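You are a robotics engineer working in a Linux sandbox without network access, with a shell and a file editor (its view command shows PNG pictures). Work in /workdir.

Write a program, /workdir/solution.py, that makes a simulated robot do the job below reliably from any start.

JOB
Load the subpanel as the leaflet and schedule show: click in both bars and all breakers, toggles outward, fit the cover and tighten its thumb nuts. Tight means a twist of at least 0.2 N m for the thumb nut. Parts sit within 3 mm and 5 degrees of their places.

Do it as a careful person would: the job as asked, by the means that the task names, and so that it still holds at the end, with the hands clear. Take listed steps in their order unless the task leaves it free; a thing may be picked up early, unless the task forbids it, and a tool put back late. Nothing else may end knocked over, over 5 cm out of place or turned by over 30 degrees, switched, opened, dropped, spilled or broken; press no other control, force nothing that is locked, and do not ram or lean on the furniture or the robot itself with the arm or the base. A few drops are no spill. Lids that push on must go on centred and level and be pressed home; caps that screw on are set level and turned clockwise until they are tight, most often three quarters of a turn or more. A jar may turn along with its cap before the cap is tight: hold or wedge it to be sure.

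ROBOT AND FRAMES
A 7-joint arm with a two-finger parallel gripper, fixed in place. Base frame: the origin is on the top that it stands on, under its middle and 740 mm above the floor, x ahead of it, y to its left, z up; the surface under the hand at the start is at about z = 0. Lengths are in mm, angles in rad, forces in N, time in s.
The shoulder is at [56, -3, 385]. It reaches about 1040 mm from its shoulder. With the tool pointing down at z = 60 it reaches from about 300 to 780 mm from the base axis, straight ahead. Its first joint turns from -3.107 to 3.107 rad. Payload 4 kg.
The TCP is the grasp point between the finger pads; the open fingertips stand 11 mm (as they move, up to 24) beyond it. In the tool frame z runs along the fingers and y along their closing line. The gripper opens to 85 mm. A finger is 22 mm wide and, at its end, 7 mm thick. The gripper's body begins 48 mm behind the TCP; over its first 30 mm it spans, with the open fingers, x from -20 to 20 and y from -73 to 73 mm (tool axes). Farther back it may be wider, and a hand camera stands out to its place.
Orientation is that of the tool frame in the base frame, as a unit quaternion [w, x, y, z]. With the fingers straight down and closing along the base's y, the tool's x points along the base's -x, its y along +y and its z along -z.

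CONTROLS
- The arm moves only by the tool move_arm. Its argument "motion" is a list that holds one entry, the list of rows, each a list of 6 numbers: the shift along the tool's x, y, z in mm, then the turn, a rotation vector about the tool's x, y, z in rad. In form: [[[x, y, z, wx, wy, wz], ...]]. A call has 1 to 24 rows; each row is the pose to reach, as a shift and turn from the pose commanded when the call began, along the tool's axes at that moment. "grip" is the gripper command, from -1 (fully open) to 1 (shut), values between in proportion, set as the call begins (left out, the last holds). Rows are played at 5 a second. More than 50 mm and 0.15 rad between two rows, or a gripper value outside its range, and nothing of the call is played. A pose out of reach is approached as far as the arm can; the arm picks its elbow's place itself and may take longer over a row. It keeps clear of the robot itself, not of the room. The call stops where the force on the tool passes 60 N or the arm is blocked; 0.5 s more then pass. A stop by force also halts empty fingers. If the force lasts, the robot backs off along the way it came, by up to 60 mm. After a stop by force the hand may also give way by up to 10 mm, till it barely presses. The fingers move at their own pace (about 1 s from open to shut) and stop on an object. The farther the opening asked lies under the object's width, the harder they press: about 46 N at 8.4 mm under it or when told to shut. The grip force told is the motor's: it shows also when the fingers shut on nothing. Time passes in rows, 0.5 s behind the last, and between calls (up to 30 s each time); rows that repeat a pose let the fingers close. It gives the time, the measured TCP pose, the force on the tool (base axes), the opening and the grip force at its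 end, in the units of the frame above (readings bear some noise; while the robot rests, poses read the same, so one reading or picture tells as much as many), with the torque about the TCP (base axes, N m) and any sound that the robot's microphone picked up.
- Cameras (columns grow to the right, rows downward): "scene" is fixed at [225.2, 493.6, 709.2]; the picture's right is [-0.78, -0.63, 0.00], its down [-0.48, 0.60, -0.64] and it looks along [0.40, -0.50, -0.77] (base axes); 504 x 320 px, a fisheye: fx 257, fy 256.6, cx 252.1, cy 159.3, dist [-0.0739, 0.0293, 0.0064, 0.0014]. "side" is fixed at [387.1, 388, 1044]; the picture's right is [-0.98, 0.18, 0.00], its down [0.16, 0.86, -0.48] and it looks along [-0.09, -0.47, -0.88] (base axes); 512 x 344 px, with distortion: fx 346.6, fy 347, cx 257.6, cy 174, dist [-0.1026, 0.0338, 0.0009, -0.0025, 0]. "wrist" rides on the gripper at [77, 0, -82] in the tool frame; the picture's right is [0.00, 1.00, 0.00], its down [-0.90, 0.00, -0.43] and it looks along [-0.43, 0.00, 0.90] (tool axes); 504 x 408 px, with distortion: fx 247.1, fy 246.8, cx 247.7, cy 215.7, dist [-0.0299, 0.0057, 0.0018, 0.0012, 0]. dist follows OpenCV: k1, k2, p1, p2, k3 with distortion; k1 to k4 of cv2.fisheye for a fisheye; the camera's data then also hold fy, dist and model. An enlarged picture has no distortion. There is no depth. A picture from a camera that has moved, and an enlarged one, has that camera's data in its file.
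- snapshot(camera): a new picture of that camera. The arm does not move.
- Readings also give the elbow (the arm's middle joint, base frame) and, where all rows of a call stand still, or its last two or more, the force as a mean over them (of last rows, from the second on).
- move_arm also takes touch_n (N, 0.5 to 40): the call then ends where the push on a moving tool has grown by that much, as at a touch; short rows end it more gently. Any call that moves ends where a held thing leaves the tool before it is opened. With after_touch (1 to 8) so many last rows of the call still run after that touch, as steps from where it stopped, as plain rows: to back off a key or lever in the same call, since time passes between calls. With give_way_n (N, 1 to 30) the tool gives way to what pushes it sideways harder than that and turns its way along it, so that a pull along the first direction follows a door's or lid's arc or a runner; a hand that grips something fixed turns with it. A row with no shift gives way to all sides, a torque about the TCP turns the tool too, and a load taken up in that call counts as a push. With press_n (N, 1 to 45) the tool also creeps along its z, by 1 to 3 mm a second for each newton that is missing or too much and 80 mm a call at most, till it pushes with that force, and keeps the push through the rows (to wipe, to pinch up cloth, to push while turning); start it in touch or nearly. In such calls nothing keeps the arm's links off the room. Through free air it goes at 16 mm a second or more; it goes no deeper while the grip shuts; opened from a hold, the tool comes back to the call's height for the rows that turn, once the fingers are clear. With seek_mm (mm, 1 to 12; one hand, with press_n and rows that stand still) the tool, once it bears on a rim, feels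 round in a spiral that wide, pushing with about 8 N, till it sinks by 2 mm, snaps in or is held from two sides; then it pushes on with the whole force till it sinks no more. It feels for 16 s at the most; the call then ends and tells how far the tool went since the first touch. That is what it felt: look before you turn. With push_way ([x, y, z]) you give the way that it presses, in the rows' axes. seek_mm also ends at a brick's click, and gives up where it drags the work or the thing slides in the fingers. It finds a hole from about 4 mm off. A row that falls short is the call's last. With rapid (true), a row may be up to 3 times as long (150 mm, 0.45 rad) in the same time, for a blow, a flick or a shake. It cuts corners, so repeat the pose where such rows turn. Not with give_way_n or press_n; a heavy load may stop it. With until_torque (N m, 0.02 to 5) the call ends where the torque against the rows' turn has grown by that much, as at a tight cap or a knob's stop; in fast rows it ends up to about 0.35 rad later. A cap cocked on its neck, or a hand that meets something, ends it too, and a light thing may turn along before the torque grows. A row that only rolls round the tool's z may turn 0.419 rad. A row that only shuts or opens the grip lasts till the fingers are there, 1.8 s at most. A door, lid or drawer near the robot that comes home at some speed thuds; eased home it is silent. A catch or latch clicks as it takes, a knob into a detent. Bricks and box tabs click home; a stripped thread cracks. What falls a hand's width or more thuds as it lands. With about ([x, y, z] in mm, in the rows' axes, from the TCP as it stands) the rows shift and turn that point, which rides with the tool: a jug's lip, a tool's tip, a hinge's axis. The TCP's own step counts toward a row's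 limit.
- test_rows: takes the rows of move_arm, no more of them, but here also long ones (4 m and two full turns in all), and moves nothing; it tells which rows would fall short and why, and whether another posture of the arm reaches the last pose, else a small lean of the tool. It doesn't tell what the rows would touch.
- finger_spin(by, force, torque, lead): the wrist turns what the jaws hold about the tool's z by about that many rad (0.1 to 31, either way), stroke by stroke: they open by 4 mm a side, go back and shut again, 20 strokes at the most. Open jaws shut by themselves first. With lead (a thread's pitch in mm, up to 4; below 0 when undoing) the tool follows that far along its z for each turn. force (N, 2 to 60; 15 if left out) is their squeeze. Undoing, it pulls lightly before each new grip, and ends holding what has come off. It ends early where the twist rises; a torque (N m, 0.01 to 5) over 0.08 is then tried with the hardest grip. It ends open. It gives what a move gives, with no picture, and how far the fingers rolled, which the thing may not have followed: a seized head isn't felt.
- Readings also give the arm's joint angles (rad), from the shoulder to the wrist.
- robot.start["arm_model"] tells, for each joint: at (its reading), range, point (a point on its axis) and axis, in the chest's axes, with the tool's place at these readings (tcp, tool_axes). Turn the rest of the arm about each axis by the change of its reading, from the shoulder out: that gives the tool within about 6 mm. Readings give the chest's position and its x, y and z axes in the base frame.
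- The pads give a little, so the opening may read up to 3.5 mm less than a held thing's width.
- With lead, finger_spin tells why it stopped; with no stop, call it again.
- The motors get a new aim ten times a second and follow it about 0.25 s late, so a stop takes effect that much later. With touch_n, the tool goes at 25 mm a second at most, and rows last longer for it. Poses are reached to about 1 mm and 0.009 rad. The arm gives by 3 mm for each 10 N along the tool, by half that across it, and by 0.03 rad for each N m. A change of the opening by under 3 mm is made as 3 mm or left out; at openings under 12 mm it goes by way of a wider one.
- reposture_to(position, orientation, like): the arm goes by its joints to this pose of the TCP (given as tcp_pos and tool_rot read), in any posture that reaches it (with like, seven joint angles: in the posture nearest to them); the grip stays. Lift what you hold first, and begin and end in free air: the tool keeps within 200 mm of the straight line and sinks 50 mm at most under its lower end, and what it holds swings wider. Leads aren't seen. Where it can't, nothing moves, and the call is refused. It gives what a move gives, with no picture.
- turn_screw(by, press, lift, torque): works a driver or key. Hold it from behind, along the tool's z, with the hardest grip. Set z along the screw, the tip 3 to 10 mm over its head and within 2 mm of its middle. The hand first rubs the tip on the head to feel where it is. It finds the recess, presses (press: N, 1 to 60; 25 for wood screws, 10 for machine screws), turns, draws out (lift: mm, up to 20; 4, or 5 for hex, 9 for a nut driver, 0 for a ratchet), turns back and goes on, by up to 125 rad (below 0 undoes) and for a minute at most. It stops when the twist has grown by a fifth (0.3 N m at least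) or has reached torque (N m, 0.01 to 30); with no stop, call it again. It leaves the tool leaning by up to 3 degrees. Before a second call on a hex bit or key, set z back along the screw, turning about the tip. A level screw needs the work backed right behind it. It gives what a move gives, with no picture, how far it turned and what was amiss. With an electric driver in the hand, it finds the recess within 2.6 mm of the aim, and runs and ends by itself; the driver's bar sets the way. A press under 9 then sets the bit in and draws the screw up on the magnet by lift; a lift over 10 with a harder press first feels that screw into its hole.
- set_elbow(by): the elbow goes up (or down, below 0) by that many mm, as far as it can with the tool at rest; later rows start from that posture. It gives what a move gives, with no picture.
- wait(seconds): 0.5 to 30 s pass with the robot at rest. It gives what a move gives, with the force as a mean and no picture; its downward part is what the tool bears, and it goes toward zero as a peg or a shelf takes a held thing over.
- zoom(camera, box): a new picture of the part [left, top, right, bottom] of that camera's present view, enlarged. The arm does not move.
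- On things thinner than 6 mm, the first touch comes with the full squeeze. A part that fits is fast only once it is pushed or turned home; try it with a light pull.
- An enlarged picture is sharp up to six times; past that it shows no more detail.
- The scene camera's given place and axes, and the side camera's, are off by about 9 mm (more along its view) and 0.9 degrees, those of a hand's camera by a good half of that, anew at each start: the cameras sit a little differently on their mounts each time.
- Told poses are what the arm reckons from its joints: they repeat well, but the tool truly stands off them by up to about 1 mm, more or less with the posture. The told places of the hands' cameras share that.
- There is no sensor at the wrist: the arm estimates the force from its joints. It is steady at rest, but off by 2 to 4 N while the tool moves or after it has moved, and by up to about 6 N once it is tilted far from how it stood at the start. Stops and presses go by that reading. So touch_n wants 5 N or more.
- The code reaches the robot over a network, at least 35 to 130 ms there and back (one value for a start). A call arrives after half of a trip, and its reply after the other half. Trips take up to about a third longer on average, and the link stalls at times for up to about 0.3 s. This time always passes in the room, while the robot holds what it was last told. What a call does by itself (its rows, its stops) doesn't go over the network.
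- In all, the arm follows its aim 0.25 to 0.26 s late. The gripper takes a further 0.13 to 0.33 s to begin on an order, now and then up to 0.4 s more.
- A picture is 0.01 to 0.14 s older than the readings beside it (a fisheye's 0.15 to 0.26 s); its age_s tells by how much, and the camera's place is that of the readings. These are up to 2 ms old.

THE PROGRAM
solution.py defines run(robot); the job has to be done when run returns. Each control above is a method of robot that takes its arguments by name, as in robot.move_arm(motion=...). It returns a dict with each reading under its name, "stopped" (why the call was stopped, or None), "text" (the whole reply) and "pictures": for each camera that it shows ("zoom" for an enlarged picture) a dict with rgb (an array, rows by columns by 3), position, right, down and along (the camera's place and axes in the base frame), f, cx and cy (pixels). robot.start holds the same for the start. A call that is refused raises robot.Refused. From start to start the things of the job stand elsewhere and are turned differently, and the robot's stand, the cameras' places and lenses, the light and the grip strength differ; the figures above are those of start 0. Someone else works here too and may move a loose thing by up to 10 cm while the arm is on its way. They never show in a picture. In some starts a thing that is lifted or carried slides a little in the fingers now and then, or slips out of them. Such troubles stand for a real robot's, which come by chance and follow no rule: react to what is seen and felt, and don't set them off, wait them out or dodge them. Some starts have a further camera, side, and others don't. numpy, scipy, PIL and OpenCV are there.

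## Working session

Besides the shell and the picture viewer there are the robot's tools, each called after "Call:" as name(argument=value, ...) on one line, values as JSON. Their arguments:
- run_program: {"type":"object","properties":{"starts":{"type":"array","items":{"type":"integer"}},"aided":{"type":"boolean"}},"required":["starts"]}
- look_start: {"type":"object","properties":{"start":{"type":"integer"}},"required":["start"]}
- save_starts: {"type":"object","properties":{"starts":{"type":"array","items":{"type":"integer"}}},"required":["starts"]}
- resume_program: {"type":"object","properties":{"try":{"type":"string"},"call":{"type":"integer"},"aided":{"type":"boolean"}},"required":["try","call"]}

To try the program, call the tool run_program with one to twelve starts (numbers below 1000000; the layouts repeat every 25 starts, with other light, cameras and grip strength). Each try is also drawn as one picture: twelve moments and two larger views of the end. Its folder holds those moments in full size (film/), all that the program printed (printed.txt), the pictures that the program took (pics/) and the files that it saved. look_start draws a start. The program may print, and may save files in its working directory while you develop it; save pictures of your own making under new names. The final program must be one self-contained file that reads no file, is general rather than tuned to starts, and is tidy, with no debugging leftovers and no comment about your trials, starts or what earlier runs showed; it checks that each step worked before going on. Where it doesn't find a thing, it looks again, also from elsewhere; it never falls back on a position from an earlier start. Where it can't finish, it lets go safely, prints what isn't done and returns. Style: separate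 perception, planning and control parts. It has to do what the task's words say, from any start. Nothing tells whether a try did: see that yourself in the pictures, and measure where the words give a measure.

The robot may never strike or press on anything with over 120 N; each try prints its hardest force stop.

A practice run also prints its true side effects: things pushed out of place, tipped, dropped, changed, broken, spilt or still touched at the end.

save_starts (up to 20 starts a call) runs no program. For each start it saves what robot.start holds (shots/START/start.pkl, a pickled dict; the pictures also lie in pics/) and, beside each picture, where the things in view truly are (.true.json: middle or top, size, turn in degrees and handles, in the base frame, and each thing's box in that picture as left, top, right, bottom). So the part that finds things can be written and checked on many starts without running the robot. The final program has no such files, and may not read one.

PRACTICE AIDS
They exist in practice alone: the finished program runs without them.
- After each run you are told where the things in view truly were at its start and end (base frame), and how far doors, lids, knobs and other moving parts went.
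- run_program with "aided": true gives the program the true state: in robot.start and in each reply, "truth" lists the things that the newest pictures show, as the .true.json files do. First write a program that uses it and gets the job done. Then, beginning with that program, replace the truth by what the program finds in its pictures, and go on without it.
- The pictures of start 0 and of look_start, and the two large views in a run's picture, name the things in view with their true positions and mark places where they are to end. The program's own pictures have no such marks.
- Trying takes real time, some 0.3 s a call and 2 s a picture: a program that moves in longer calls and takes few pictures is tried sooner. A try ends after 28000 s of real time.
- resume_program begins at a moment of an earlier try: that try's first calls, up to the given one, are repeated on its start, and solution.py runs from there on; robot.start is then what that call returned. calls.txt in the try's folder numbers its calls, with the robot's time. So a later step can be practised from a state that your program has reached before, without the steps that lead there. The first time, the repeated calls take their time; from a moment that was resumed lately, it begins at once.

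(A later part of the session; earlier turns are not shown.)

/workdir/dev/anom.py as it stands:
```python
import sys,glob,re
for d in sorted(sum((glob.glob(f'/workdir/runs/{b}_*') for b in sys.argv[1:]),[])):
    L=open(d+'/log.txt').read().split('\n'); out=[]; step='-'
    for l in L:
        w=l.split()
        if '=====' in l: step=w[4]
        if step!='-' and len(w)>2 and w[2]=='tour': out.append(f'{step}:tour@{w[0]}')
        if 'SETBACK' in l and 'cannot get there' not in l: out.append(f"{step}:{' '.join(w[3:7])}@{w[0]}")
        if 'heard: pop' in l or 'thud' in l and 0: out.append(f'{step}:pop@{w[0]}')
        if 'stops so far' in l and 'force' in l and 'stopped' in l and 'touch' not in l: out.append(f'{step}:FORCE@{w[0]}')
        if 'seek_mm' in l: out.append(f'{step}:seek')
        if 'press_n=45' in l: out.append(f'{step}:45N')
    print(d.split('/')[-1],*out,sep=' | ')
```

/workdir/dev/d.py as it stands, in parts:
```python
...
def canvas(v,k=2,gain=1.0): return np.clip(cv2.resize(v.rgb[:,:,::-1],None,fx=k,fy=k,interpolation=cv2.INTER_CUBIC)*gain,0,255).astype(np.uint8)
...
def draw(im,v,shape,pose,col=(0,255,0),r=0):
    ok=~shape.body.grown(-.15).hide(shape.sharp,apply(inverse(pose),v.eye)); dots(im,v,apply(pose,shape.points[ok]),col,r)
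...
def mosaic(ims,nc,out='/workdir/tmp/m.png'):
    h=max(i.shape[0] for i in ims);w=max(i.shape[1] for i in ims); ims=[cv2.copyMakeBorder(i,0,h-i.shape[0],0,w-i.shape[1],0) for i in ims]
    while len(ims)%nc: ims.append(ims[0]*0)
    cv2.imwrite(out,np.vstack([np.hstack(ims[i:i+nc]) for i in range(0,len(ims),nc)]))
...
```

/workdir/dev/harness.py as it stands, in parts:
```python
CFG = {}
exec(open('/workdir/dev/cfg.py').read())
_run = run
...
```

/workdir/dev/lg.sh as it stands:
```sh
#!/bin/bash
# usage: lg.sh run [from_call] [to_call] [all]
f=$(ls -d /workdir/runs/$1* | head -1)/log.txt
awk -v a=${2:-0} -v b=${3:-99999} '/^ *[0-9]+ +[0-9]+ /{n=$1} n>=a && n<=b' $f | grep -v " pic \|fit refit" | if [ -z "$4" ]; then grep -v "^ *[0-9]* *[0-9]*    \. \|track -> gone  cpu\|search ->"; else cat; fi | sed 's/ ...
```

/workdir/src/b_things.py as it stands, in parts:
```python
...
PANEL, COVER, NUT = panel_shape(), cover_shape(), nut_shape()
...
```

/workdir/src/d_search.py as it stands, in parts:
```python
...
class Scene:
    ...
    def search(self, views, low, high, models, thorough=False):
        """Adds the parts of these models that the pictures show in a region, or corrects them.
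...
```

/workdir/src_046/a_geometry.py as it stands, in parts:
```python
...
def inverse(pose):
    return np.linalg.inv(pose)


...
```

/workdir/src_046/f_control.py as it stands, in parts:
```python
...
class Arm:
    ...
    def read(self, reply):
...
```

Call:
run_program(starts=[400,401,402,403,404,405,406,407,416,418])

```text
start 400: the program ran to its end; ended at 1564 s after 856 calls; force stops 0; side effects: none; picture: runs/049_start400/film.png
truly, at the start (base frame, mm): subpanel middle [189.0, -269.0, 42.0], turned -134.0 degrees; panel cover middle [-114.0, -476.0, 9.0], turned -161.0 degrees; neutral bar middle [151.0, -709.0, 7.0], turned -55.0 degrees; ground bar middle [150.0, -606.0, 9.0], turned -62.0 degrees; dryer breaker middle [521.0, -146.0, 25.0], turned -44.0 degrees; fifteen amp breaker middle [222.0, 45.0, 12.0], turned -141.0 degrees; ground fault breaker middle [167.0, -35.0, 34.0], turned -137.0 degrees; fifteen amp breaker middle [666.0, -42.0, 12.0], turned -61.0 degrees; fifteen amp breaker middle [456.0, -41.0, 12.0], turned 80.0 degrees; ground fault breaker middle [439.0, -201.0, 12.0], turned -20.0 degrees; twenty amp breaker middle [518.0, 168.0, 12.0], turned 100.0 degrees; arc fault breaker middle [592.0, 98.0, 12.0], turned 166.0 degrees; twenty amp breaker middle [414.0, 47.0, 12.0], turned -48.0 degrees; range breaker middle [551.0, 1.0, 25.0], turned -46.0 degrees; arc fault breaker middle [217.0, 169.0, 12.0], turned -138.0 degrees; twenty amp breaker middle [326.0, -86.0, 12.0], turned 126.0 degrees
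truly, at the end (base frame, mm): subpanel middle [189.0, -270.0, 42.0], turned -134.0 degrees; panel cover middle [189.0, -270.0, 75.0], turned -134.0 degrees; neutral bar middle [267.0, -188.0, 47.0], turned -134.0 degrees; ground bar middle [111.0, -351.0, 47.0], turned 46.0 degrees; dryer breaker middle [264.0, -284.0, 48.0], turned -134.0 degrees; fifteen amp breaker middle [181.0, -205.0, 48.0], turned -134.0 degrees; ground fault breaker middle [163.0, -187.0, 48.0], turned -134.0 degrees; fifteen amp breaker middle [200.0, -222.0, 48.0], turned -134.0 degrees; fifteen amp breaker middle [236.0, -257.0, 48.0], turned -134.0 degrees; ground fault breaker middle [218.0, -240.0, 48.0], turned -134.0 degrees; twenty amp breaker middle [179.0, -317.0, 48.0], turned -134.0 degrees; arc fault breaker middle [197.0, -335.0, 48.0], turned -134.0 degrees; twenty amp breaker middle [106.0, -247.0, 48.0], turned -134.0 degrees; range breaker middle [151.0, -291.0, 48.0], turned -134.0 degrees; arc fault breaker middle [124.0, -265.0, 48.0], turned -134.0 degrees; twenty amp breaker middle [216.0, -352.0, 48.0], turned -134.0 degrees
15 A breaker, left column, place 5: the fingers met something; trying again
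thumb nut, back stud: it does not go in; trying again
Stopped: the hand cannot get rid of a part. Not done: thumb nut (back stud); thumb nut (fr
step 15 t=1564 real=1816

start 401: the program ran to its end; ended at 1962 s after 1101 calls; force stops 0; side effects: none; picture: runs/049_start401/film.png
truly, at the start (base frame, mm): subpanel middle [283.0, 60.0, 42.0], turned -91.0 degrees; panel cover middle [187.0, -303.0, 9.0], turned -116.0 degrees; neutral bar middle [472.0, -81.0, 7.0], turned 0.0 degrees; ground bar middle [672.0, -261.0, 7.0], turned 152.0 degrees; dryer breaker middle [309.0, 483.0, 25.0], turned 42.0 degrees; fifteen amp breaker middle [363.0, 352.0, 12.0], turned 92.0 degrees; ground fault breaker middle [81.0, 314.0, 12.0], turned 136.0 degrees; fifteen amp breaker middle [492.0, 176.0, 12.0], turned -88.0 degrees; fifteen amp breaker middle [186.0, 522.0, 12.0], turned 74.0 degrees; ground fault breaker middle [480.0, 373.0, 12.0], turned 79.0 degrees; twenty amp breaker middle [468.0, 268.0, 12.0], turned 9.0 degrees; arc fault breaker middle [224.0, 362.0, 12.0], turned -45.0 degrees; twenty amp breaker middle [432.0, 500.0, 12.0], turned 106.0 degrees; range breaker middle [324.0, 592.0, 25.0], turned -22.0 degrees; arc fault breaker middle [228.0, 258.0, 12.0], turned 9.0 degrees; twenty amp breaker middle [488.0, 61.0, 12.0], turned 138.0 degrees
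truly, at the end (base frame, mm): subpanel middle [283.0, 60.0, 42.0], turned -91.0 degrees; panel cover middle [284.0, 60.0, 75.0], turned -91.0 degrees; neutral bar middle [285.0, 173.0, 47.0], turned 89.0 degrees; ground bar middle [282.0, -53.0, 47.0], turned -91.0 degrees; dryer breaker middle [348.0, 100.0, 48.0], turned -91.0 degrees; fifteen amp breaker middle [259.0, 102.0, 48.0], turned -91.0 degrees; ground fault breaker middle [284.0, 102.0, 48.0], turned -91.0 degrees; fifteen amp breaker middle [233.0, 102.0, 48.0], turned -91.0 degrees; fifteen amp breaker middle [310.0, 101.0, 48.0], turned -91.0 degrees; ground fault breaker middle [208.0, 103.0, 48.0], turned -91.0 degrees; twenty amp breaker middle [308.0, 18.0, 48.0], turned -91.0 degrees; arc fault breaker middle [334.0, 18.0, 48.0], turned -91.0 degrees; twenty amp breaker middle [359.0, 17.0, 48.0], turned -91.0 degrees; range breaker middle [270.0, 19.0, 48.0], turned -91.0 degrees; arc fault breaker middle [232.0, 19.0, 48.0], turned -91.0 degrees; twenty amp breaker middle [207.0, 20.0, 48.0], turned -91.0 degrees
ground fault breaker, left column, place 3: it slipped out of the fingers; trying again
15 A breaker, left column, place 4: it slipped out of the fingers; trying again
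arc fault breaker, right column, place 2: it slipped out of the fingers; trying again
arc fault breaker, right column, place 5: it is no longer where it was; trying again
arc fault breaker, right column, place 5: it slipped out of the fingers; trying again
step 16 t=1962 real=2479

start 402: the program ran to its end; ended at 2177 s after 1140 calls; force stops 0; side effects: none; picture: runs/049_start402/film.png
truly, at the start (base frame, mm): subpanel middle [298.0, 144.0, 42.0], turned -90.0 degrees; panel cover middle [240.0, -202.0, 9.0], turned -90.0 degrees; neutral bar middle [422.0, -106.0, 7.0], turned -152.0 degrees; ground bar middle [655.0, -95.0, 7.0], turned 84.0 degrees; dryer breaker middle [474.0, 482.0, 34.0], turned -68.0 degrees; fifteen amp breaker middle [209.0, 475.0, 34.0], turned 69.0 degrees; ground fault breaker middle [144.0, 355.0, 12.0], turned 124.0 degrees; fifteen amp breaker middle [28.0, 397.0, 12.0], turned -43.0 degrees; fifteen amp breaker middle [91.0, 592.0, 12.0], turned 44.0 degrees; ground fault breaker middle [473.0, 587.0, 12.0], turned -84.0 degrees; twenty amp breaker middle [312.0, 452.0, 12.0], turned 11.0 degrees; arc fault breaker middle [294.0, 351.0, 12.0], turned -102.0 degrees; twenty amp breaker middle [378.0, 555.0, 12.0], turned -79.0 degrees; range breaker middle [408.0, 694.0, 25.0], turned -19.0 degrees; arc fault breaker middle [438.0, 360.0, 12.0], turned 149.0 degrees; twenty amp breaker middle [197.0, 616.0, 12.0], turned -33.0 degrees
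truly, at the end (base frame, mm): subpanel middle [299.0, 144.0, 42.0], turned -90.0 degrees; panel cover middle [299.0, 144.0, 75.0], turned -90.0 degrees; neutral bar middle [299.0, 257.0, 47.0], turned -90.0 degrees; dryer breaker middle [362.0, 186.0, 48.0], turned -90.0 degrees; fifteen amp breaker middle [248.0, 186.0, 48.0], turned -90.0 degrees; ground fault breaker middle [222.0, 186.0, 48.0], turned -91.0 degrees; fifteen amp breaker middle [324.0, 186.0, 48.0], turned -90.0 degrees; fifteen amp breaker middle [273.0, 186.0, 48.0], turned -90.0 degrees; ground fault breaker middle [299.0, 186.0, 48.0], turned -90.0 degrees; twenty amp breaker middle [324.0, 103.0, 48.0], turned -90.0 degrees; arc fault breaker middle [349.0, 103.0, 48.0], turned -90.0 degrees; twenty amp breaker middle [222.0, 103.0, 48.0], turned -90.0 degrees; range breaker middle [286.0, 103.0, 48.0], turned -90.0 degrees; arc fault breaker middle [248.0, 103.0, 48.0], turned -90.0 degrees; twenty amp breaker middle [375.0, 103.0, 48.0], turned -90.0 degrees; thumb nut middle [406.0, 144.0, 75.0], turned 179.0 degrees
dryer breaker, left column, place 1: it is no longer where it was; trying again
20 A breaker, right column, place 1: it slipped out of the fingers; trying again
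arc fault breaker, right column, place 2: it slipped out of the fingers; trying again
20 A breaker, right column, place 3: it slipped out of the fingers; trying again
arc fault breaker, right column, place 5: it does not go in; trying again
arc fault breaker, right column, place 5: it slipped out of the fingers; trying again
step 16 t=2177 real=2662

start 403: the program ran to its end; ended at 1820 s after 1044 calls; force stops 0; side effects: none; picture: runs/049_start403/film.png
truly, at the start (base frame, mm): subpanel middle [293.0, 42.0, 42.0], turned -91.0 degrees; panel cover middle [259.0, -267.0, 9.0], turned -90.0 degrees; neutral bar middle [470.0, -32.0, 7.0], turned -8.0 degrees; ground bar middle [619.0, -334.0, 7.0], turned -51.0 degrees; dryer breaker middle [463.0, 319.0, 25.0], turned -169.0 degrees; fifteen amp breaker middle [472.0, 547.0, 12.0], turned 167.0 degrees; ground fault breaker middle [474.0, 236.0, 12.0], turned 15.0 degrees; fifteen amp breaker middle [393.0, 412.0, 12.0], turned -164.0 degrees; fifteen amp breaker middle [204.0, 461.0, 12.0], turned -178.0 degrees; ground fault breaker middle [385.0, 264.0, 34.0], turned -91.0 degrees; twenty amp breaker middle [121.0, 261.0, 12.0], turned 83.0 degrees; arc fault breaker middle [255.0, 578.0, 12.0], turned -145.0 degrees; twenty amp breaker middle [100.0, 449.0, 12.0], turned -67.0 degrees; range breaker middle [384.0, 513.0, 34.0], turned -81.0 degrees; arc fault breaker middle [293.0, 468.0, 12.0], turned 82.0 degrees; twenty amp breaker middle [298.0, 269.0, 12.0], turned 23.0 degrees
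truly, at the end (base frame, mm): subpanel middle [293.0, 43.0, 42.0], turned -91.0 degrees; panel cover middle [293.0, 43.0, 75.0], turned -91.0 degrees; neutral bar middle [295.0, 156.0, 47.0], turned -91.0 degrees; ground bar middle [291.0, -70.0, 47.0], turned 89.0 degrees; dryer breaker middle [357.0, 83.0, 48.0], turned -91.0 degrees; fifteen amp breaker middle [319.0, 84.0, 48.0], turned -91.0 degrees; ground fault breaker middle [217.0, 85.0, 48.0], turned -92.0 degrees; fifteen amp breaker middle [243.0, 85.0, 48.0], turned -91.0 degrees; fifteen amp breaker middle [268.0, 84.0, 48.0], turned -91.0 degrees; ground fault breaker middle [294.0, 84.0, 48.0], turned -91.0 degrees; twenty amp breaker middle [216.0, 2.0, 48.0], turned -91.0 degrees; arc fault breaker middle [241.0, 2.0, 48.0], turned -91.0 degrees; twenty amp breaker middle [368.0, 0.0, 48.0], turned -91.0 degrees; range breaker middle [279.0, 1.0, 48.0], turned -91.0 degrees; arc fault breaker middle [343.0, 0.0, 48.0], turned -91.0 degrees; twenty amp breaker middle [317.0, 1.0, 48.0], turned -91.0 degrees
step 16 t=1820 real=2360

start 404: the program ran to its end; ended at 2040 s after 1072 calls; force stops 0; side effects: none; picture: runs/049_start404/film.png
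truly, at the start (base frame, mm): subpanel middle [310.0, 250.0, 42.0], turned -90.0 degrees; panel cover middle [291.0, -103.0, 9.0], turned -89.0 degrees; neutral bar middle [496.0, -66.0, 7.0], turned 47.0 degrees; ground bar middle [526.0, -211.0, 7.0], turned 130.0 degrees; dryer breaker middle [209.0, 709.0, 25.0], turned -150.0 degrees; fifteen amp breaker middle [188.0, 618.0, 12.0], turned -156.0 degrees; ground fault breaker middle [270.0, 461.0, 12.0], turned 95.0 degrees; fifteen amp breaker middle [393.0, 721.0, 12.0], turned -60.0 degrees; fifteen amp breaker middle [316.0, 578.0, 12.0], turned -119.0 degrees; ground fault breaker middle [482.0, 242.0, 12.0], turned -68.0 degrees; twenty amp breaker middle [161.0, 501.0, 12.0], turned 146.0 degrees; arc fault breaker middle [472.0, 442.0, 12.0], turned -153.0 degrees; twenty amp breaker middle [490.0, 669.0, 12.0], turned -41.0 degrees; range breaker middle [494.0, 778.0, 25.0], turned -165.0 degrees; arc fault breaker middle [79.0, 377.0, 12.0], turned 54.0 degrees; twenty amp breaker middle [430.0, 551.0, 12.0], turned 14.0 degrees
truly, at the end (base frame, mm): subpanel middle [310.0, 250.0, 42.0], turned -90.0 degrees; panel cover middle [311.0, 250.0, 75.0], turned -90.0 degrees; neutral bar middle [310.0, 363.0, 47.0], turned 90.0 degrees; ground bar middle [310.0, 137.0, 47.0], turned 90.0 degrees; dryer breaker middle [374.0, 292.0, 48.0], turned -90.0 degrees; fifteen amp breaker middle [336.0, 292.0, 48.0], turned -90.0 degrees; ground fault breaker middle [310.0, 292.0, 48.0], turned -90.0 degrees; fifteen amp breaker middle [259.0, 292.0, 48.0], turned -90.0 degrees; fifteen amp breaker middle [285.0, 292.0, 48.0], turned -90.0 degrees; ground fault breaker middle [234.0, 292.0, 48.0],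 turned -90.0 degrees; twenty amp breaker middle [386.0, 209.0, 48.0], turned -90.0 degrees; arc fault breaker middle [259.0, 209.0, 48.0], turned -90.0 degrees; twenty amp breaker middle [234.0, 209.0, 48.0], turned -90.0 degrees; range breaker middle [297.0, 209.0, 48.0], turned -90.0 degrees; arc fault breaker middle [361.0, 209.0, 48.0], turned -90.0 degrees; twenty amp breaker middle [336.0, 209.0, 48.0], turned -90.0 degrees
neutral bar, left holder: it is no longer where it was; trying again
thumb nut, back stud: it does not go in; trying again
thumb nut, front stud: it slipped out of the fingers; trying again
step 16 t=2040 real=2508

start 405: the program ran to its end; ended at 1827 s after 997 calls; force stops 0; side effects: none; picture: runs/049_start405/film.png
truly, at the start (base frame, mm): subpanel middle [310.0, 100.0, 42.0], turned -90.0 degrees; panel cover middle [207.0, -243.0, 9.0], turned -89.0 degrees; neutral bar middle [451.0, -183.0, 7.0], turned 170.0 degrees; ground bar middle [610.0, -174.0, 7.0], turned -121.0 degrees; dryer breaker middle [404.0, 422.0, 34.0], turned -93.0 degrees; fifteen amp breaker middle [196.0, 466.0, 12.0], turned -132.0 degrees; ground fault breaker middle [488.0, 466.0, 12.0], turned 89.0 degrees; fifteen amp breaker middle [102.0, 522.0, 12.0], turned 123.0 degrees; fifteen amp breaker middle [246.0, 314.0, 12.0], turned -35.0 degrees; ground fault breaker middle [496.0, 138.0, 12.0], turned 59.0 degrees; twenty amp breaker middle [495.0, 365.0, 12.0], turned -146.0 degrees; arc fault breaker middle [139.0, 324.0, 12.0], turned -89.0 degrees; twenty amp breaker middle [261.0, 643.0, 12.0], turned -103.0 degrees; range breaker middle [450.0, 568.0, 25.0], turned -95.0 degrees; arc fault breaker middle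 [301.0, 483.0, 12.0], turned 102.0 degrees; twenty amp breaker middle [322.0, 299.0, 12.0], turned -80.0 degrees
truly, at the end (base frame, mm): subpanel middle [310.0, 100.0, 42.0], turned -90.0 degrees; panel cover middle [310.0, 100.0, 75.0], turned -90.0 degrees; neutral bar middle [310.0, 213.0, 47.0], turned -90.0 degrees; ground bar middle [310.0, -13.0, 47.0], turned -90.0 degrees; dryer breaker middle [374.0, 142.0, 48.0], turned -90.0 degrees; fifteen amp breaker middle [285.0, 142.0, 48.0], turned -90.0 degrees; ground fault breaker middle [310.0, 142.0, 48.0], turned -90.0 degrees; fifteen amp breaker middle [336.0, 142.0, 48.0], turned -90.0 degrees; fifteen amp breaker middle [259.0, 142.0, 48.0], turned -90.0 degrees; ground fault breaker middle [234.0, 142.0, 48.0], turned -90.0 degrees; twenty amp breaker middle [335.0, 59.0, 48.0], turned -90.0 degrees; arc fault breaker middle [361.0, 59.0, 48.0], turned -90.0 degrees; twenty amp breaker middle [386.0, 58.0, 48.0], turned -90.0 degrees; range breaker middle [297.0, 59.0, 48.0], turned -90.0 degrees; arc fault breaker middle [259.0, 59.0, 48.0], turned -90.0 degrees; twenty amp breaker middle [234.0, 59.0, 48.0], turned -90.0 degrees
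ground bar, right holder: it is no longer where it was; trying again
step 16 t=1826 real=2330

start 406: the program ran to its end; ended at 1804 s after 985 calls; force stops 0; side effects: none; picture: runs/049_start406/film.png
truly, at the start (base frame, mm): subpanel middle [284.0, 145.0, 42.0], turned -90.0 degrees; panel cover middle [246.0, -181.0, 9.0], turned -93.0 degrees; neutral bar middle [537.0, -107.0, 7.0], turned -87.0 degrees; ground bar middle [460.0, -354.0, 7.0], turned 161.0 degrees; dryer breaker middle [332.0, 494.0, 25.0], turned 89.0 degrees; fifteen amp breaker middle [118.0, 619.0, 12.0], turned 165.0 degrees; ground fault breaker middle [356.0, 359.0, 12.0], turned 177.0 degrees; fifteen amp breaker middle [29.0, 334.0, 12.0], turned 10.0 degrees; fifteen amp breaker middle [480.0, 482.0, 12.0], turned -93.0 degrees; ground fault breaker middle [311.0, 603.0, 12.0], turned -75.0 degrees; twenty amp breaker middle [406.0, 684.0, 12.0], turned -169.0 degrees; arc fault breaker middle [257.0, 705.0, 12.0], turned -2.0 degrees; twenty amp breaker middle [472.0, 377.0, 12.0], turned 95.0 degrees; range breaker middle [447.0, 587.0, 25.0], turned 91.0 degrees; arc fault breaker middle [249.0, 351.0, 34.0], turned -130.0 degrees; twenty amp breaker middle [180.0, 480.0, 12.0], turned 79.0 degrees
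truly, at the end (base frame, mm): subpanel middle [285.0, 145.0, 42.0], turned -90.0 degrees; panel cover middle [286.0, 145.0, 75.0], turned -90.0 degrees; neutral bar middle [285.0, 258.0, 47.0], turned 90.0 degrees; ground bar middle [286.0, 32.0, 47.0], turned 90.0 degrees; dryer breaker middle [349.0, 187.0, 48.0], turned -90.0 degrees; fifteen amp breaker middle [234.0, 186.0, 48.0], turned -90.0 degrees; ground fault breaker middle [285.0, 186.0, 48.0], turned -90.0 degrees; fifteen amp breaker middle [260.0, 186.0, 48.0], turned -90.0 degrees; fifteen amp breaker middle [310.0, 187.0, 48.0], turned -90.0 degrees; ground fault breaker middle [209.0, 186.0, 48.0], turned -90.0 degrees; twenty amp breaker middle [209.0, 103.0, 48.0], turned -89.0 degrees; arc fault breaker middle [336.0, 104.0, 48.0], turned -90.0 degrees; twenty amp breaker middle [362.0, 104.0, 48.0], turned -90.0 degrees; range breaker middle [273.0, 103.0, 48.0], turned -90.0 degrees; arc fault breaker middle [235.0, 103.0, 48.0], turned -89.0 degrees; twenty amp breaker middle [311.0, 104.0, 48.0], turned -90.0 degrees
step 16 t=1804 real=2294

start 407: the program ran to its end; ended at 1781 s after 963 calls; force stops 0; side effects: none; picture: runs/049_start407/film.png
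truly, at the start (base frame, mm): subpanel middle [309.0, 139.0, 42.0], turned -90.0 degrees; panel cover middle [261.0, -212.0, 9.0], turned -91.0 degrees; neutral bar middle [599.0, -153.0, 7.0], turned -171.0 degrees; ground bar middle [488.0, -13.0, 7.0], turned 13.0 degrees; dryer breaker middle [439.0, 345.0, 25.0], turned -91.0 degrees; fifteen amp breaker middle [298.0, 478.0, 12.0], turned -35.0 degrees; ground fault breaker middle [128.0, 271.0, 34.0], turned -80.0 degrees; fifteen amp breaker middle [60.0, 588.0, 12.0], turned 100.0 degrees; fifteen amp breaker middle [126.0, 401.0, 12.0], turned -123.0 degrees; ground fault breaker middle [503.0, 482.0, 12.0], turned 178.0 degrees; twenty amp breaker middle [271.0, 668.0, 12.0], turned -102.0 degrees; arc fault breaker middle [173.0, 538.0, 12.0], turned 132.0 degrees; twenty amp breaker middle [394.0, 556.0, 12.0], turned -65.0 degrees; range breaker middle [443.0, 671.0, 25.0], turned 130.0 degrees; arc fault breaker middle [307.0, 341.0, 34.0], turned -98.0 degrees; twenty amp breaker middle [410.0, 462.0, 12.0], turned 113.0 degrees
truly, at the end (base frame, mm): subpanel middle [309.0, 139.0, 42.0], turned -90.0 degrees; panel cover middle [309.0, 139.0, 75.0], turned -90.0 degrees; neutral bar middle [308.0, 252.0, 47.0], turned -90.0 degrees; ground bar middle [310.0, 26.0, 47.0], turned 91.0 degrees; dryer breaker middle [372.0, 181.0, 48.0], turned -90.0 degrees; fifteen amp breaker middle [334.0, 181.0, 48.0], turned -89.0 degrees; ground fault breaker middle [233.0, 180.0, 48.0], turned -90.0 degrees; fifteen amp breaker middle [258.0, 180.0, 48.0], turned -90.0 degrees; fifteen amp breaker middle [284.0, 180.0, 48.0], turned -90.0 degrees; ground fault breaker middle [309.0, 181.0, 48.0],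 turned -90.0 degrees; twenty amp breaker middle [335.0, 98.0, 48.0], turned -90.0 degrees; arc fault breaker middle [360.0, 98.0, 48.0], turned -90.0 degrees; twenty amp breaker middle [233.0, 97.0, 48.0], turned -90.0 degrees; range breaker middle [297.0, 97.0, 48.0], turned -90.0 degrees; arc fault breaker middle [259.0, 97.0, 48.0], turned -90.0 degrees; twenty amp breaker middle [386.0, 98.0, 48.0], turned -90.0 degrees
step 16 t=1781 real=2207

start 416: the program ran to its end; ended at 1925 s after 1049 calls; force stops 0; side effects: none; picture: runs/049_start416/film.png
truly, at the start (base frame, mm): subpanel middle [310.0, 200.0, 42.0], turned -90.0 degrees; panel cover middle [297.0, -149.0, 9.0], turned -97.0 degrees; neutral bar middle [479.0, 136.0, 7.0], turned 165.0 degrees; ground bar middle [576.0, -276.0, 7.0], turned 61.0 degrees; dryer breaker middle [371.0, 658.0, 25.0], turned -175.0 degrees; fifteen amp breaker middle [461.0, 539.0, 12.0], turned 74.0 degrees; ground fault breaker middle [150.0, 497.0, 12.0], turned 138.0 degrees; fifteen amp breaker middle [357.0, 520.0, 12.0], turned 172.0 degrees; fifteen amp breaker middle [150.0, 718.0, 12.0], turned -140.0 degrees; ground fault breaker middle [489.0, 417.0, 12.0], turned 119.0 degrees; twenty amp breaker middle [289.0, 642.0, 34.0], turned -74.0 degrees; arc fault breaker middle [252.0, 510.0, 12.0], turned -166.0 degrees; twenty amp breaker middle [374.0, 404.0, 12.0], turned -46.0 degrees; range breaker middle [489.0, 689.0, 25.0], turned 96.0 degrees; arc fault breaker middle [231.0, 391.0, 12.0], turned -49.0 degrees; twenty amp breaker middle [39.0, 468.0, 12.0], turned -111.0 degrees
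truly, at the end (base frame, mm): subpanel middle [310.0, 200.0, 42.0], turned -90.0 degrees; panel cover middle [311.0, 200.0, 75.0], turned -90.0 degrees; neutral bar middle [310.0, 313.0, 47.0], turned 90.0 degrees; ground bar middle [310.0, 87.0, 47.0], turned -90.0 degrees; dryer breaker middle [374.0, 242.0, 48.0], turned -90.0 degrees; fifteen amp breaker middle [259.0, 242.0, 48.0], turned -90.0 degrees; ground fault breaker middle [310.0, 242.0, 48.0], turned -90.0 degrees; fifteen amp breaker middle [285.0, 242.0, 48.0], turned -90.0 degrees; fifteen amp breaker middle [335.0, 242.0, 48.0], turned -90.0 degrees; ground fault breaker middle [234.0, 242.0, 48.0], turned -90.0 degrees; twenty amp breaker middle [335.0, 159.0, 48.0], turned -90.0 degrees; arc fault breaker middle [361.0, 159.0, 48.0], turned -90.0 degrees; twenty amp breaker middle [234.0, 159.0, 48.0], turned -90.0 degrees; range breaker middle [297.0, 159.0, 48.0], turned -90.0 degrees; arc fault breaker middle [259.0, 159.0, 48.0], turned -90.0 degrees; twenty amp breaker middle [386.0, 159.0, 48.0], turned -90.0 degrees
ground bar, right holder: it slipped out of the fingers; trying again
step 16 t=1925 real=2388

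start 418: the program ran to its end; ended at 1922 s after 1027 calls; force stops 0; side effects: none; picture: runs/049_start418/film.png
truly, at the start (base frame, mm): subpanel middle [310.0, 250.0, 42.0], turned -90.0 degrees; panel cover middle [282.0, -80.0, 9.0], turned -100.0 degrees; neutral bar middle [488.0, 65.0, 7.0], turned -173.0 degrees; ground bar middle [558.0, -253.0, 7.0], turned -116.0 degrees; dryer breaker middle [486.0, 782.0, 25.0], turned 150.0 degrees; fifteen amp breaker middle [255.0, 602.0, 34.0], turned 68.0 degrees; ground fault breaker middle [339.0, 671.0, 12.0], turned -72.0 degrees; fifteen amp breaker middle [210.0, 691.0, 12.0], turned 136.0 degrees; fifteen amp breaker middle [31.0, 662.0, 12.0], turned -80.0 degrees; ground fault breaker middle [241.0, 475.0, 12.0], turned 13.0 degrees; twenty amp breaker middle [360.0, 577.0, 12.0], turned -140.0 degrees; arc fault breaker middle [104.0, 517.0, 12.0], turned 105.0 degrees; twenty amp breaker middle [492.0, 567.0, 12.0], turned 123.0 degrees; range breaker middle [330.0, 793.0, 25.0], turned -164.0 degrees; arc fault breaker middle [30.0, 297.0, 12.0], turned -5.0 degrees; twenty amp breaker middle [401.0, 452.0, 12.0], turned 31.0 degrees
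truly, at the end (base frame, mm): subpanel middle [311.0, 250.0, 42.0], turned -90.0 degrees; panel cover middle [312.0, 250.0, 75.0], turned -90.0 degrees; neutral bar middle [311.0, 363.0, 47.0], turned -90.0 degrees; ground bar middle [311.0, 137.0, 47.0], turned 90.0 degrees; dryer breaker middle [375.0, 291.0, 48.0], turned -90.0 degrees; fifteen amp breaker middle [260.0, 291.0, 48.0], turned -90.0 degrees; ground fault breaker middle [235.0, 291.0, 48.0], turned -90.0 degrees; fifteen amp breaker middle [337.0, 291.0, 48.0], turned -91.0 degrees; fifteen amp breaker middle [286.0, 291.0, 48.0], turned -90.0 degrees; ground fault breaker middle [311.0, 291.0, 48.0], turned -90.0 degrees; twenty amp breaker middle [337.0, 208.0, 48.0], turned -90.0 degrees; arc fault breaker middle [260.0, 208.0, 48.0], turned -89.0 degrees; twenty amp breaker middle [387.0, 208.0, 48.0], turned -90.0 degrees; range breaker middle [298.0, 208.0, 48.0], turned -90.0 degrees; arc fault breaker middle [362.0, 208.0, 48.0], turned -90.0 degrees; twenty amp breaker middle [235.0, 208.0, 48.0], turned -90.0 degrees
step 16 t=1922 real=2528
```

```bash
cd /workdir && python dev/anom.py 049 | cut -c1-200; n=$(grep "===== 15" runs/049_start400/log.txt | awk '{print $1}'); dev/lg.sh 049_start400 $n 999 | sed 's/ Tz [-0-9.]*//; s/ q \[[^]]*\]//' | cut -c1-150 | uniq -c -f2 | cut -c6- | head -90
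```

```text
049_start400 | 2:45N | 6:the fingers met something@347 | 7:tour@422 | 15:it does not go@845 | 15:the hand cannot get@851
049_start401 | 4:it slipped out of@251 | 5:it slipped out of@309 | 9:it slipped out of@511 | 11:45N | 12:it is no longer@649 | 12:it slipped out of@696 | 15:seek | 16:seek
049_start402 | 2:it is no longer@209 | 7:seek | 7:seek | 7:seek | 7:seek | 7:seek | 8:it slipped out of@500 | 8:seek | 8:seek | 8:seek | 8:seek | 8:seek | 9:it slipped out of@623 | 10:it slipped out o
049_start403 | 15:seek | 16:seek
049_start404 | 0:it is no longer@76 | 15:it does not go@858 | 15:seek | 16:it slipped out of@976
049_start405 | 1:it is no longer@132 | 2:45N | 10:seek | 15:seek | 16:seek
049_start406 | 11:45N | 15:seek
049_start407 | 0:tour@81 | 16:seek
049_start416 | 1:it slipped out of@136
049_start418 | 3:seek | 3:45N | 3:seek | 3:45N | 3:seek | 3:45N | 3:seek | 3:45N | 3:seek | 3:45N | 3:seek | 3:45N | 3:seek | 3:45N | 3:seek | 3:45N | 3:seek | 15:seek | 16:seek
 1  825 1516 fill ===== 15 thumb nut back stud
 1  825 1516 inspect <thumb nut [ -13 -686 7] +z s=0.67 g=1.3>
 1  828 1519 inspect -> <thumb nut [ -14 -684 7] +z s=0.54 g=0.2> cpu=0.2
 1  828 1519 pick_up <thumb nut [ -14 -684 7] +z s=0.54 g=0.2>
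 1  831 1523 fit take s=0.50 seen=0.87 [ 0.1 1.5 1. 0. -0. 0. ]
 1  837 1531 pick_up -> w=25 tilt=0 cpu=0.1
 1  839 1534 in_hand s=0.58 seen=0.66 w=84 [ 0.3 0.9 -0.1 0. -0. -0. ] 
 1  839 1534 carry -> place=True tilt=0 cpu=0.3
 1  839 1534 install 
 1  839 1534 fit install s=0.64 seen=0.06 [ 0.3 -0.6 0.2 -0. -0.1 -0.1]
 1  843 1538 in_hand s=0.79 seen=0.66 w=171 [-0.3 -0.6 1. 8.1 -4.6 0. ] SLID
 1  845 1540 SETBACK it does not go in
 1  845 1540 PRINT thumb nut, back stud: it does not go in; trying again
 1  845 1540 recover 
 1  847 1543 in_hand s=0.82 seen=0.66 w=178 [-0.3 -0.7 1. 8.1 -4.7 0. ] SLID
 1  849 1544 in_hand s=0.83 seen=0.66 w=162 [-0.3 -0.7 1. 8.2 -4.7 0. ] SLID
 3  849 1544 SETBACK the hand cannot get there
 1  851 1550 SETBACK the hand cannot get rid of a part
 1  851 1550 PRINT Stopped: the hand cannot get rid of a part. Not done: thumb nut (back stud); thumb nut (front stud)
 1  853 1560 let_go snaps=14 pops=0
 1  856 1564 PRINT step 15 t=1564 real=1816
```

```bash
cd /workdir && dev/lg.sh 049_start400 837 856 all | sed 's/ Tz [-0-9.]*//' | cut -c1-170 | uniq -c -f2 | cut -c6- | head -50; cat > tmp/q.py <<'E'
import sys; sys.path.insert(0,'/workdir/dev'); from d import *
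vs=RVS('049_start400',828,850); ims=[]
for v in vs[:6]:
    im=canvas(v,1); 
    if v.d['held']: draw(im,v,NUT,v.tool@inverse(v.d['held'][0]))
    cv2.putText(im,str(v.n),(5,20),0,.7,(255,255,255),2); ims.append(im)
mosaic(ims,3)
E
python tmp/q.py
```

```text
 1  837 1531 . 3 p [ -13.2 -682.4 45.9] F [-1.8 1.7 0.9] op 26.2 q [-1.6 1.3 0.3 0.7 -0.3 1.1 -0.7] el 492
 1  837 1531 pick_up -> w=25 tilt=0 cpu=0.1
 1  838 1534 . 13 p [ 267.2 -344.7 137.6] F [-0.2 1.5 0.6] op 26.2 q [-0.9 0.6 0.1 2. -0.2 0.5 -0.6] el 722
 1  839 1534 in_hand s=0.58 seen=0.66 w=84 [ 0.3 0.9 -0.1 0. -0. -0. ] 
 1  839 1534 carry -> place=True tilt=0 cpu=0.3
 1  839 1534 install 
 1  839 1534 fit install s=0.64 seen=0.06 [ 0.3 -0.6 0.2 -0. -0.1 -0.1]
 1  840 1536 . 2 p [ 266.4 -345.1 113.7] F [-0.1 0.9 0. ] op 26.2 q [-0.9 0.7 0.1 2. -0.2 0.4 -0.6] el 708
 1  841 1536 . 1 p [ 266.8 -346.6 113.9] F [-1.8 2.2 1.6] op 26.2 q [-0.9 0.7 0.1 2. -0.2 0.4 -0.6] el 707
 1  842 1538 . 8 touch_n=8.0 p [ 267.2 -347. 110.3] F [-1.3 2.3 0.4] op 25.9 q [-0.9 0.7 0.1 2. -0.2 0.4 -0.6] el 705 stopped in row 4: touch
 1  843 1538 in_hand s=0.79 seen=0.66 w=171 [-0.3 -0.6 1. 8.1 -4.6 0. ] SLID
 1  844 1539 . 1 p [ 266.7 -346.7 113.4] F [ 0. 1. -0.3] op 25.9 q [-0.9 0.7 0.1 2. -0.2 0.4 -0.6] el 707
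 1  845 1540 . 2 p [ 266.8 -345.1 136.4] F [-0.5 0.9 1.1] op 25.9 q [-0.9 0.6 0.1 2. -0.2 0.5 -0.6] el 721
 1  845 1540 SETBACK it does not go in
 1  845 1540 PRINT thumb nut, back stud: it does not go in; trying again
 1  845 1540 recover 
 1  846 1543 . 10 p [ 25.3 -502.1 51.8] F [-0.4 1.4 1.4] op 25.9 q [-1.5 0.9 0.2 1.7 -0.2 0.5 -0.2] el 630
 1  847 1543 in_hand s=0.82 seen=0.66 w=178 [-0.3 -0.7 1. 8.1 -4.7 0. ] SLID
 1  848 1544 . 1 p [ 34.5 -491.2 65.9] F [-0.6 1. -1.2] op 25.9 q [-1.5 0.9 0.2 1.7 -0.2 0.5 -0.3] el 644
 1  849 1544 in_hand s=0.83 seen=0.66 w=162 [-0.3 -0.7 1. 8.2 -4.7 0. ] SLID
 1  849 1544 SETBACK the hand cannot get there
 1  850 1547 . 9 touch_n=20 p [ 34.6 -491.3 105.6] F [-0.7 1.6 0.5] op 25.9 q [-1.5 0.8 0.2 1.7 -0.2 0.6 -0.3] el 670
 1  850 1547 SETBACK the hand cannot get there
 1  851 1550 . 9 touch_n=20 p [ 34.8 -491.5 146.3] F [-0.7 1.5 -2.6] op 25.9 q [-1.5 0.7 0.2 1.7 -0.2 0.7 -0.3] el 693
 1  851 1550 SETBACK the hand cannot get there
 1  851 1550 SETBACK the hand cannot get rid of a part
 1  851 1550 PRINT Stopped: the hand cannot get rid of a part. Not done: thumb nut (back stud); thumb nut (front stud)
 1  852 1555 . 24 touch_n=8.0 p [ 34.7 -491.4 74.3] F [-0.2 2.7 0.2] op 25.3 q [-1.5 0.9 0.2 1.7 -0.2 0.6 -0.3] el 650
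 1  853 1560 . 24 touch_n=8.0 p [ 35.4 -491.6 26.8] F [-1. 2.2 2.7] op 25.3 q [-1.5 1. 0.1 1.7 -0.3 0.5 -0.3] el 617 stopped in row 19: touch
 1  853 1560 let_go snaps=14 pops=0
 1  854 1561 . 1 grip=0.13 p [ 35.4 -491.6 26.8] F [-1.1 1.9 2.3] op 37.1 q [-1.5 1. 0.1 1.7 -0.3 0.5 -0.3] el 617
 1  855 1562 . 3 p [ 34.7 -490.3 61.8] F [0. 1.9 3.2] op 37.1 q [-1.5 0.9 0.2 1.7 -0.2 0.5 -0.3] el 642
 1  856 1564 . 8 p [ 61. -480.4 400.6] F [-0.4 0.4 0.8] op 36.8 q [-1.5 0.3 0.2 1.6 -0.1 1.1 0. ] el 790
 1  856 1564 PRINT step 15 t=1564 real=1816
```

View /workdir/tmp/m.png

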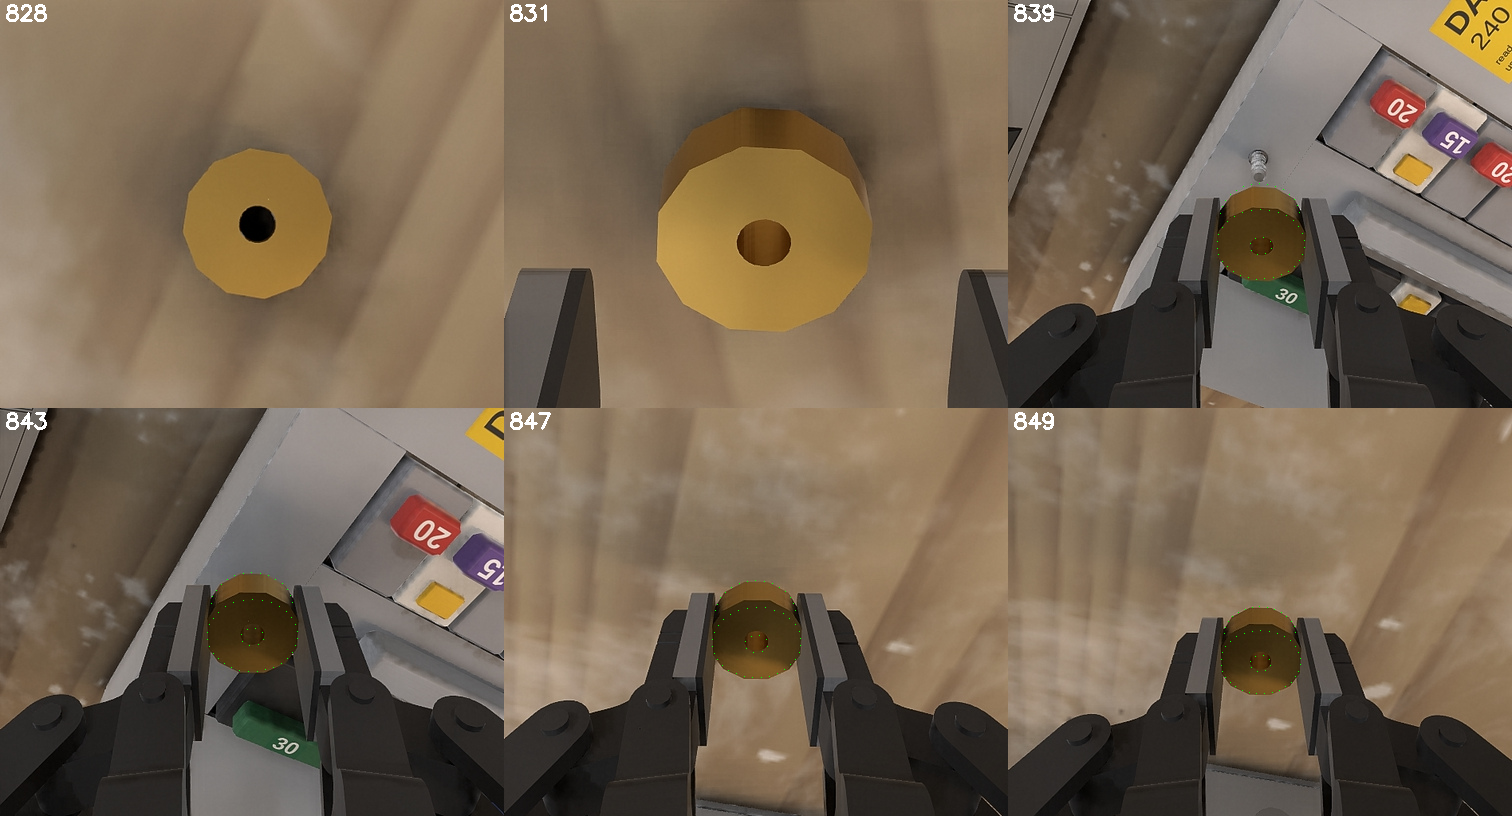

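```bash
cd /workdir && cat > dev/nutstat.py <<'E'
import sys,re; sys.path.insert(0,'/workdir/dev'); from d import *
def vec(l,k): return np.array(re.search(k+r' \[([^\]]*)\]',l).group(1).split(),float)
for b in sys.argv[1:]:
  for r in sorted(glob.glob(f'/workdir/runs/{b}_*')):
    L=open(r+'/log.txt').read().split('\n'); name=r.split('/')[-1]; k=0
    for i,l in enumerate(L):
        if '=====' in l: k=int(l.split('=====')[1].split()[0])
        if k>=15 and re.search(r'\d install',l):
            n=int(l.split()[0]); v=RV(name,n); out=[]; first=None; 
            ih=[x for x in L[i-4:i] if 'in_hand' in x][-1]
            for m in L[i+1:]:
                if 'let_go' in m or 'SETBACK' in m: break
                if ' p [' in m:
                    p=vec(m,' p'); 
                    if 'touch_n' in m and first is None: first=p; op=re.search(r'op ([\d.]+)',m).group(1); out.append(f'touch z={p[2]:.1f} F={vec(m," F")[2]:.0f}')
                    if 'seek' in m: out.append(f'seek z={p[2]:.1f} d={((p-first)@v.tool[:3,:3])[:2].round(1)}')
                if 'in_hand' in m and 'SLID' in m: out.append('SLID')
            print(name[4:],k,'op',op,'tilt',round(np.degrees(np.arccos(-v.tool[2,2]))),re.search(r's=[\d.]+',ih).group(0),re.search(r's=[\d.]+ seen=[\d.]+',L[i+1]).group(0),*out)
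E
python dev/nutstat.py 046 049 | cut -c6-130
```

```text
339 15 op 26.8 tilt 0 s=0.57 s=0.63 seen=0.06 touch z=111.2 F=1 seek z=101.0 d=[-2.9  0.3]
339 16 op 26.8 tilt 10 s=0.54 s=0.66 seen=0.09 touch z=112.0 F=1 seek z=101.9 d=[ 0.7 -0.6]
340 15 op 26.9 tilt 0 s=0.58 s=0.63 seen=0.07 touch z=101.3 F=1
340 16 op 26.5 tilt 10 s=0.53 s=0.58 seen=0.06 touch z=102.5 F=2
342 15 op 26.9 tilt 0 s=0.57 s=0.67 seen=0.06 touch z=101.4 F=4
342 16 op 25.0 tilt 0 s=0.57 s=0.63 seen=0.06 touch z=100.6 F=2
354 15 op 24.9 tilt 0 s=0.59 s=0.66 seen=0.08 touch z=100.4 F=2
354 16 op 26.0 tilt 10 s=0.60 s=0.61 seen=0.06 touch z=113.4 F=0 seek z=103.2 d=[4.  0.5]
358 15 op 24.8 tilt 0 s=0.57 s=0.59 seen=0.05 touch z=100.5 F=2
358 16 op 26.7 tilt 20 s=0.46 s=0.55 seen=0.06 touch z=114.0 F=1 seek z=104.3 d=[ 6.  -1.2]
360 15 op 26.9 tilt 0 s=0.55 s=0.64 seen=0.08 touch z=111.1 F=2 seek z=100.3 d=[-0.9  0.1]
360 16 op 26.0 tilt 10 s=0.56 s=0.67 seen=0.06 touch z=103.9 F=2
363 15 op 26.9 tilt 0 s=0.58 s=0.62 seen=0.07 touch z=102.0 F=0
363 16 op 26.9 tilt 0 s=0.53 s=0.67 seen=0.06 touch z=111.0 F=-1 seek z=101.0 d=[-2.4  0.3]
371 15 op 26.6 tilt 0 s=0.56 s=0.64 seen=0.06 touch z=110.4 F=1 seek z=100.5 d=[-2.8  0. ]
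371 16 op 26.3 tilt 10 s=0.58 s=0.66 seen=0.06 touch z=103.2 F=3
400 15 op 25.9 tilt 0 s=0.58 s=0.64 seen=0.06 touch z=110.3 F=0 SLID
401 15 op 25.1 tilt 0 s=0.55 s=0.63 seen=0.06 touch z=110.9 F=0 seek z=100.8 d=[-2.   0.5]
401 16 op 27.0 tilt 30 s=0.51 s=0.63 seen=0.06 touch z=114.7 F=0 seek z=104.7 d=[ 7.1 -0.5]
402 15 op 26.5 tilt 0 s=0.57 s=0.65 seen=0.07 touch z=101.3 F=2
402 16 op 26.5 tilt 20 s=0.64 s=0.55 seen=0.06 touch z=114.1 F=2 seek z=104.3 d=[5.9 0.1]
403 15 op 24.8 tilt 0 s=0.58 s=0.55 seen=0.06 touch z=111.1 F=1 seek z=101.2 d=[-0.9  0.1]
403 16 op 26.8 tilt 30 s=0.53 s=0.65 seen=0.06 touch z=114.6 F=0 seek z=104.5 d=[5.6 0.3]
404 15 op 25.2 tilt 10 s=0.46 s=0.64 seen=0.08 touch z=111.8 F=-0 SLID
404 15 op 26.9 tilt 0 s=0.55 s=0.64 seen=0.06 touch z=111.2 F=-1 seek z=101.0 d=[-2.6  0. ]
404 16 op 26.2 tilt 0 s=0.52 s=0.65 seen=0.06 touch z=101.5 F=-2
405 15 op 26.8 tilt 0 s=0.57 s=0.67 seen=0.06 touch z=110.7 F=3 seek z=100.6 d=[-2.2 -0.2]
405 16 op 24.9 tilt 20 s=0.69 s=0.60 seen=0.05 touch z=113.8 F=3 seek z=103.9 d=[ 6.  -0.9]
406 15 op 26.6 tilt 0 s=0.55 s=0.60 seen=0.09 touch z=110.2 F=2 seek z=100.5 d=[-2.2 -0.3]
406 16 op 26.3 tilt 20 s=0.60 s=0.54 seen=0.06 touch z=104.5 F=1
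407 15 op 26.6 tilt 0 s=0.54 s=0.62 seen=0.08 touch z=100.7 F=1
407 16 op 26.6 tilt 20 s=0.53 s=0.58 seen=0.06 touch z=114.3 F=-2 seek z=104.4 d=[ 6.4 -0.5]
416 15 op 26.9 tilt 0 s=0.56 s=0.58 seen=0.05 touch z=100.3 F=-1
416 16 op 26.5 tilt 10 s=0.58 s=0.64 seen=0.08 touch z=103.3 F=-1
418 15 op 24.8 tilt 0 s=0.59 s=0.56 seen=0.07 touch z=110.3 F=2 seek z=99.8 d=[-0.4 -0.1]
418 16 op 24.8 tilt 0 s=0.61 s=0.72 seen=0.05 touch z=110.8 F=0 seek z=101.1 d=[-2.8 -0.2]
```

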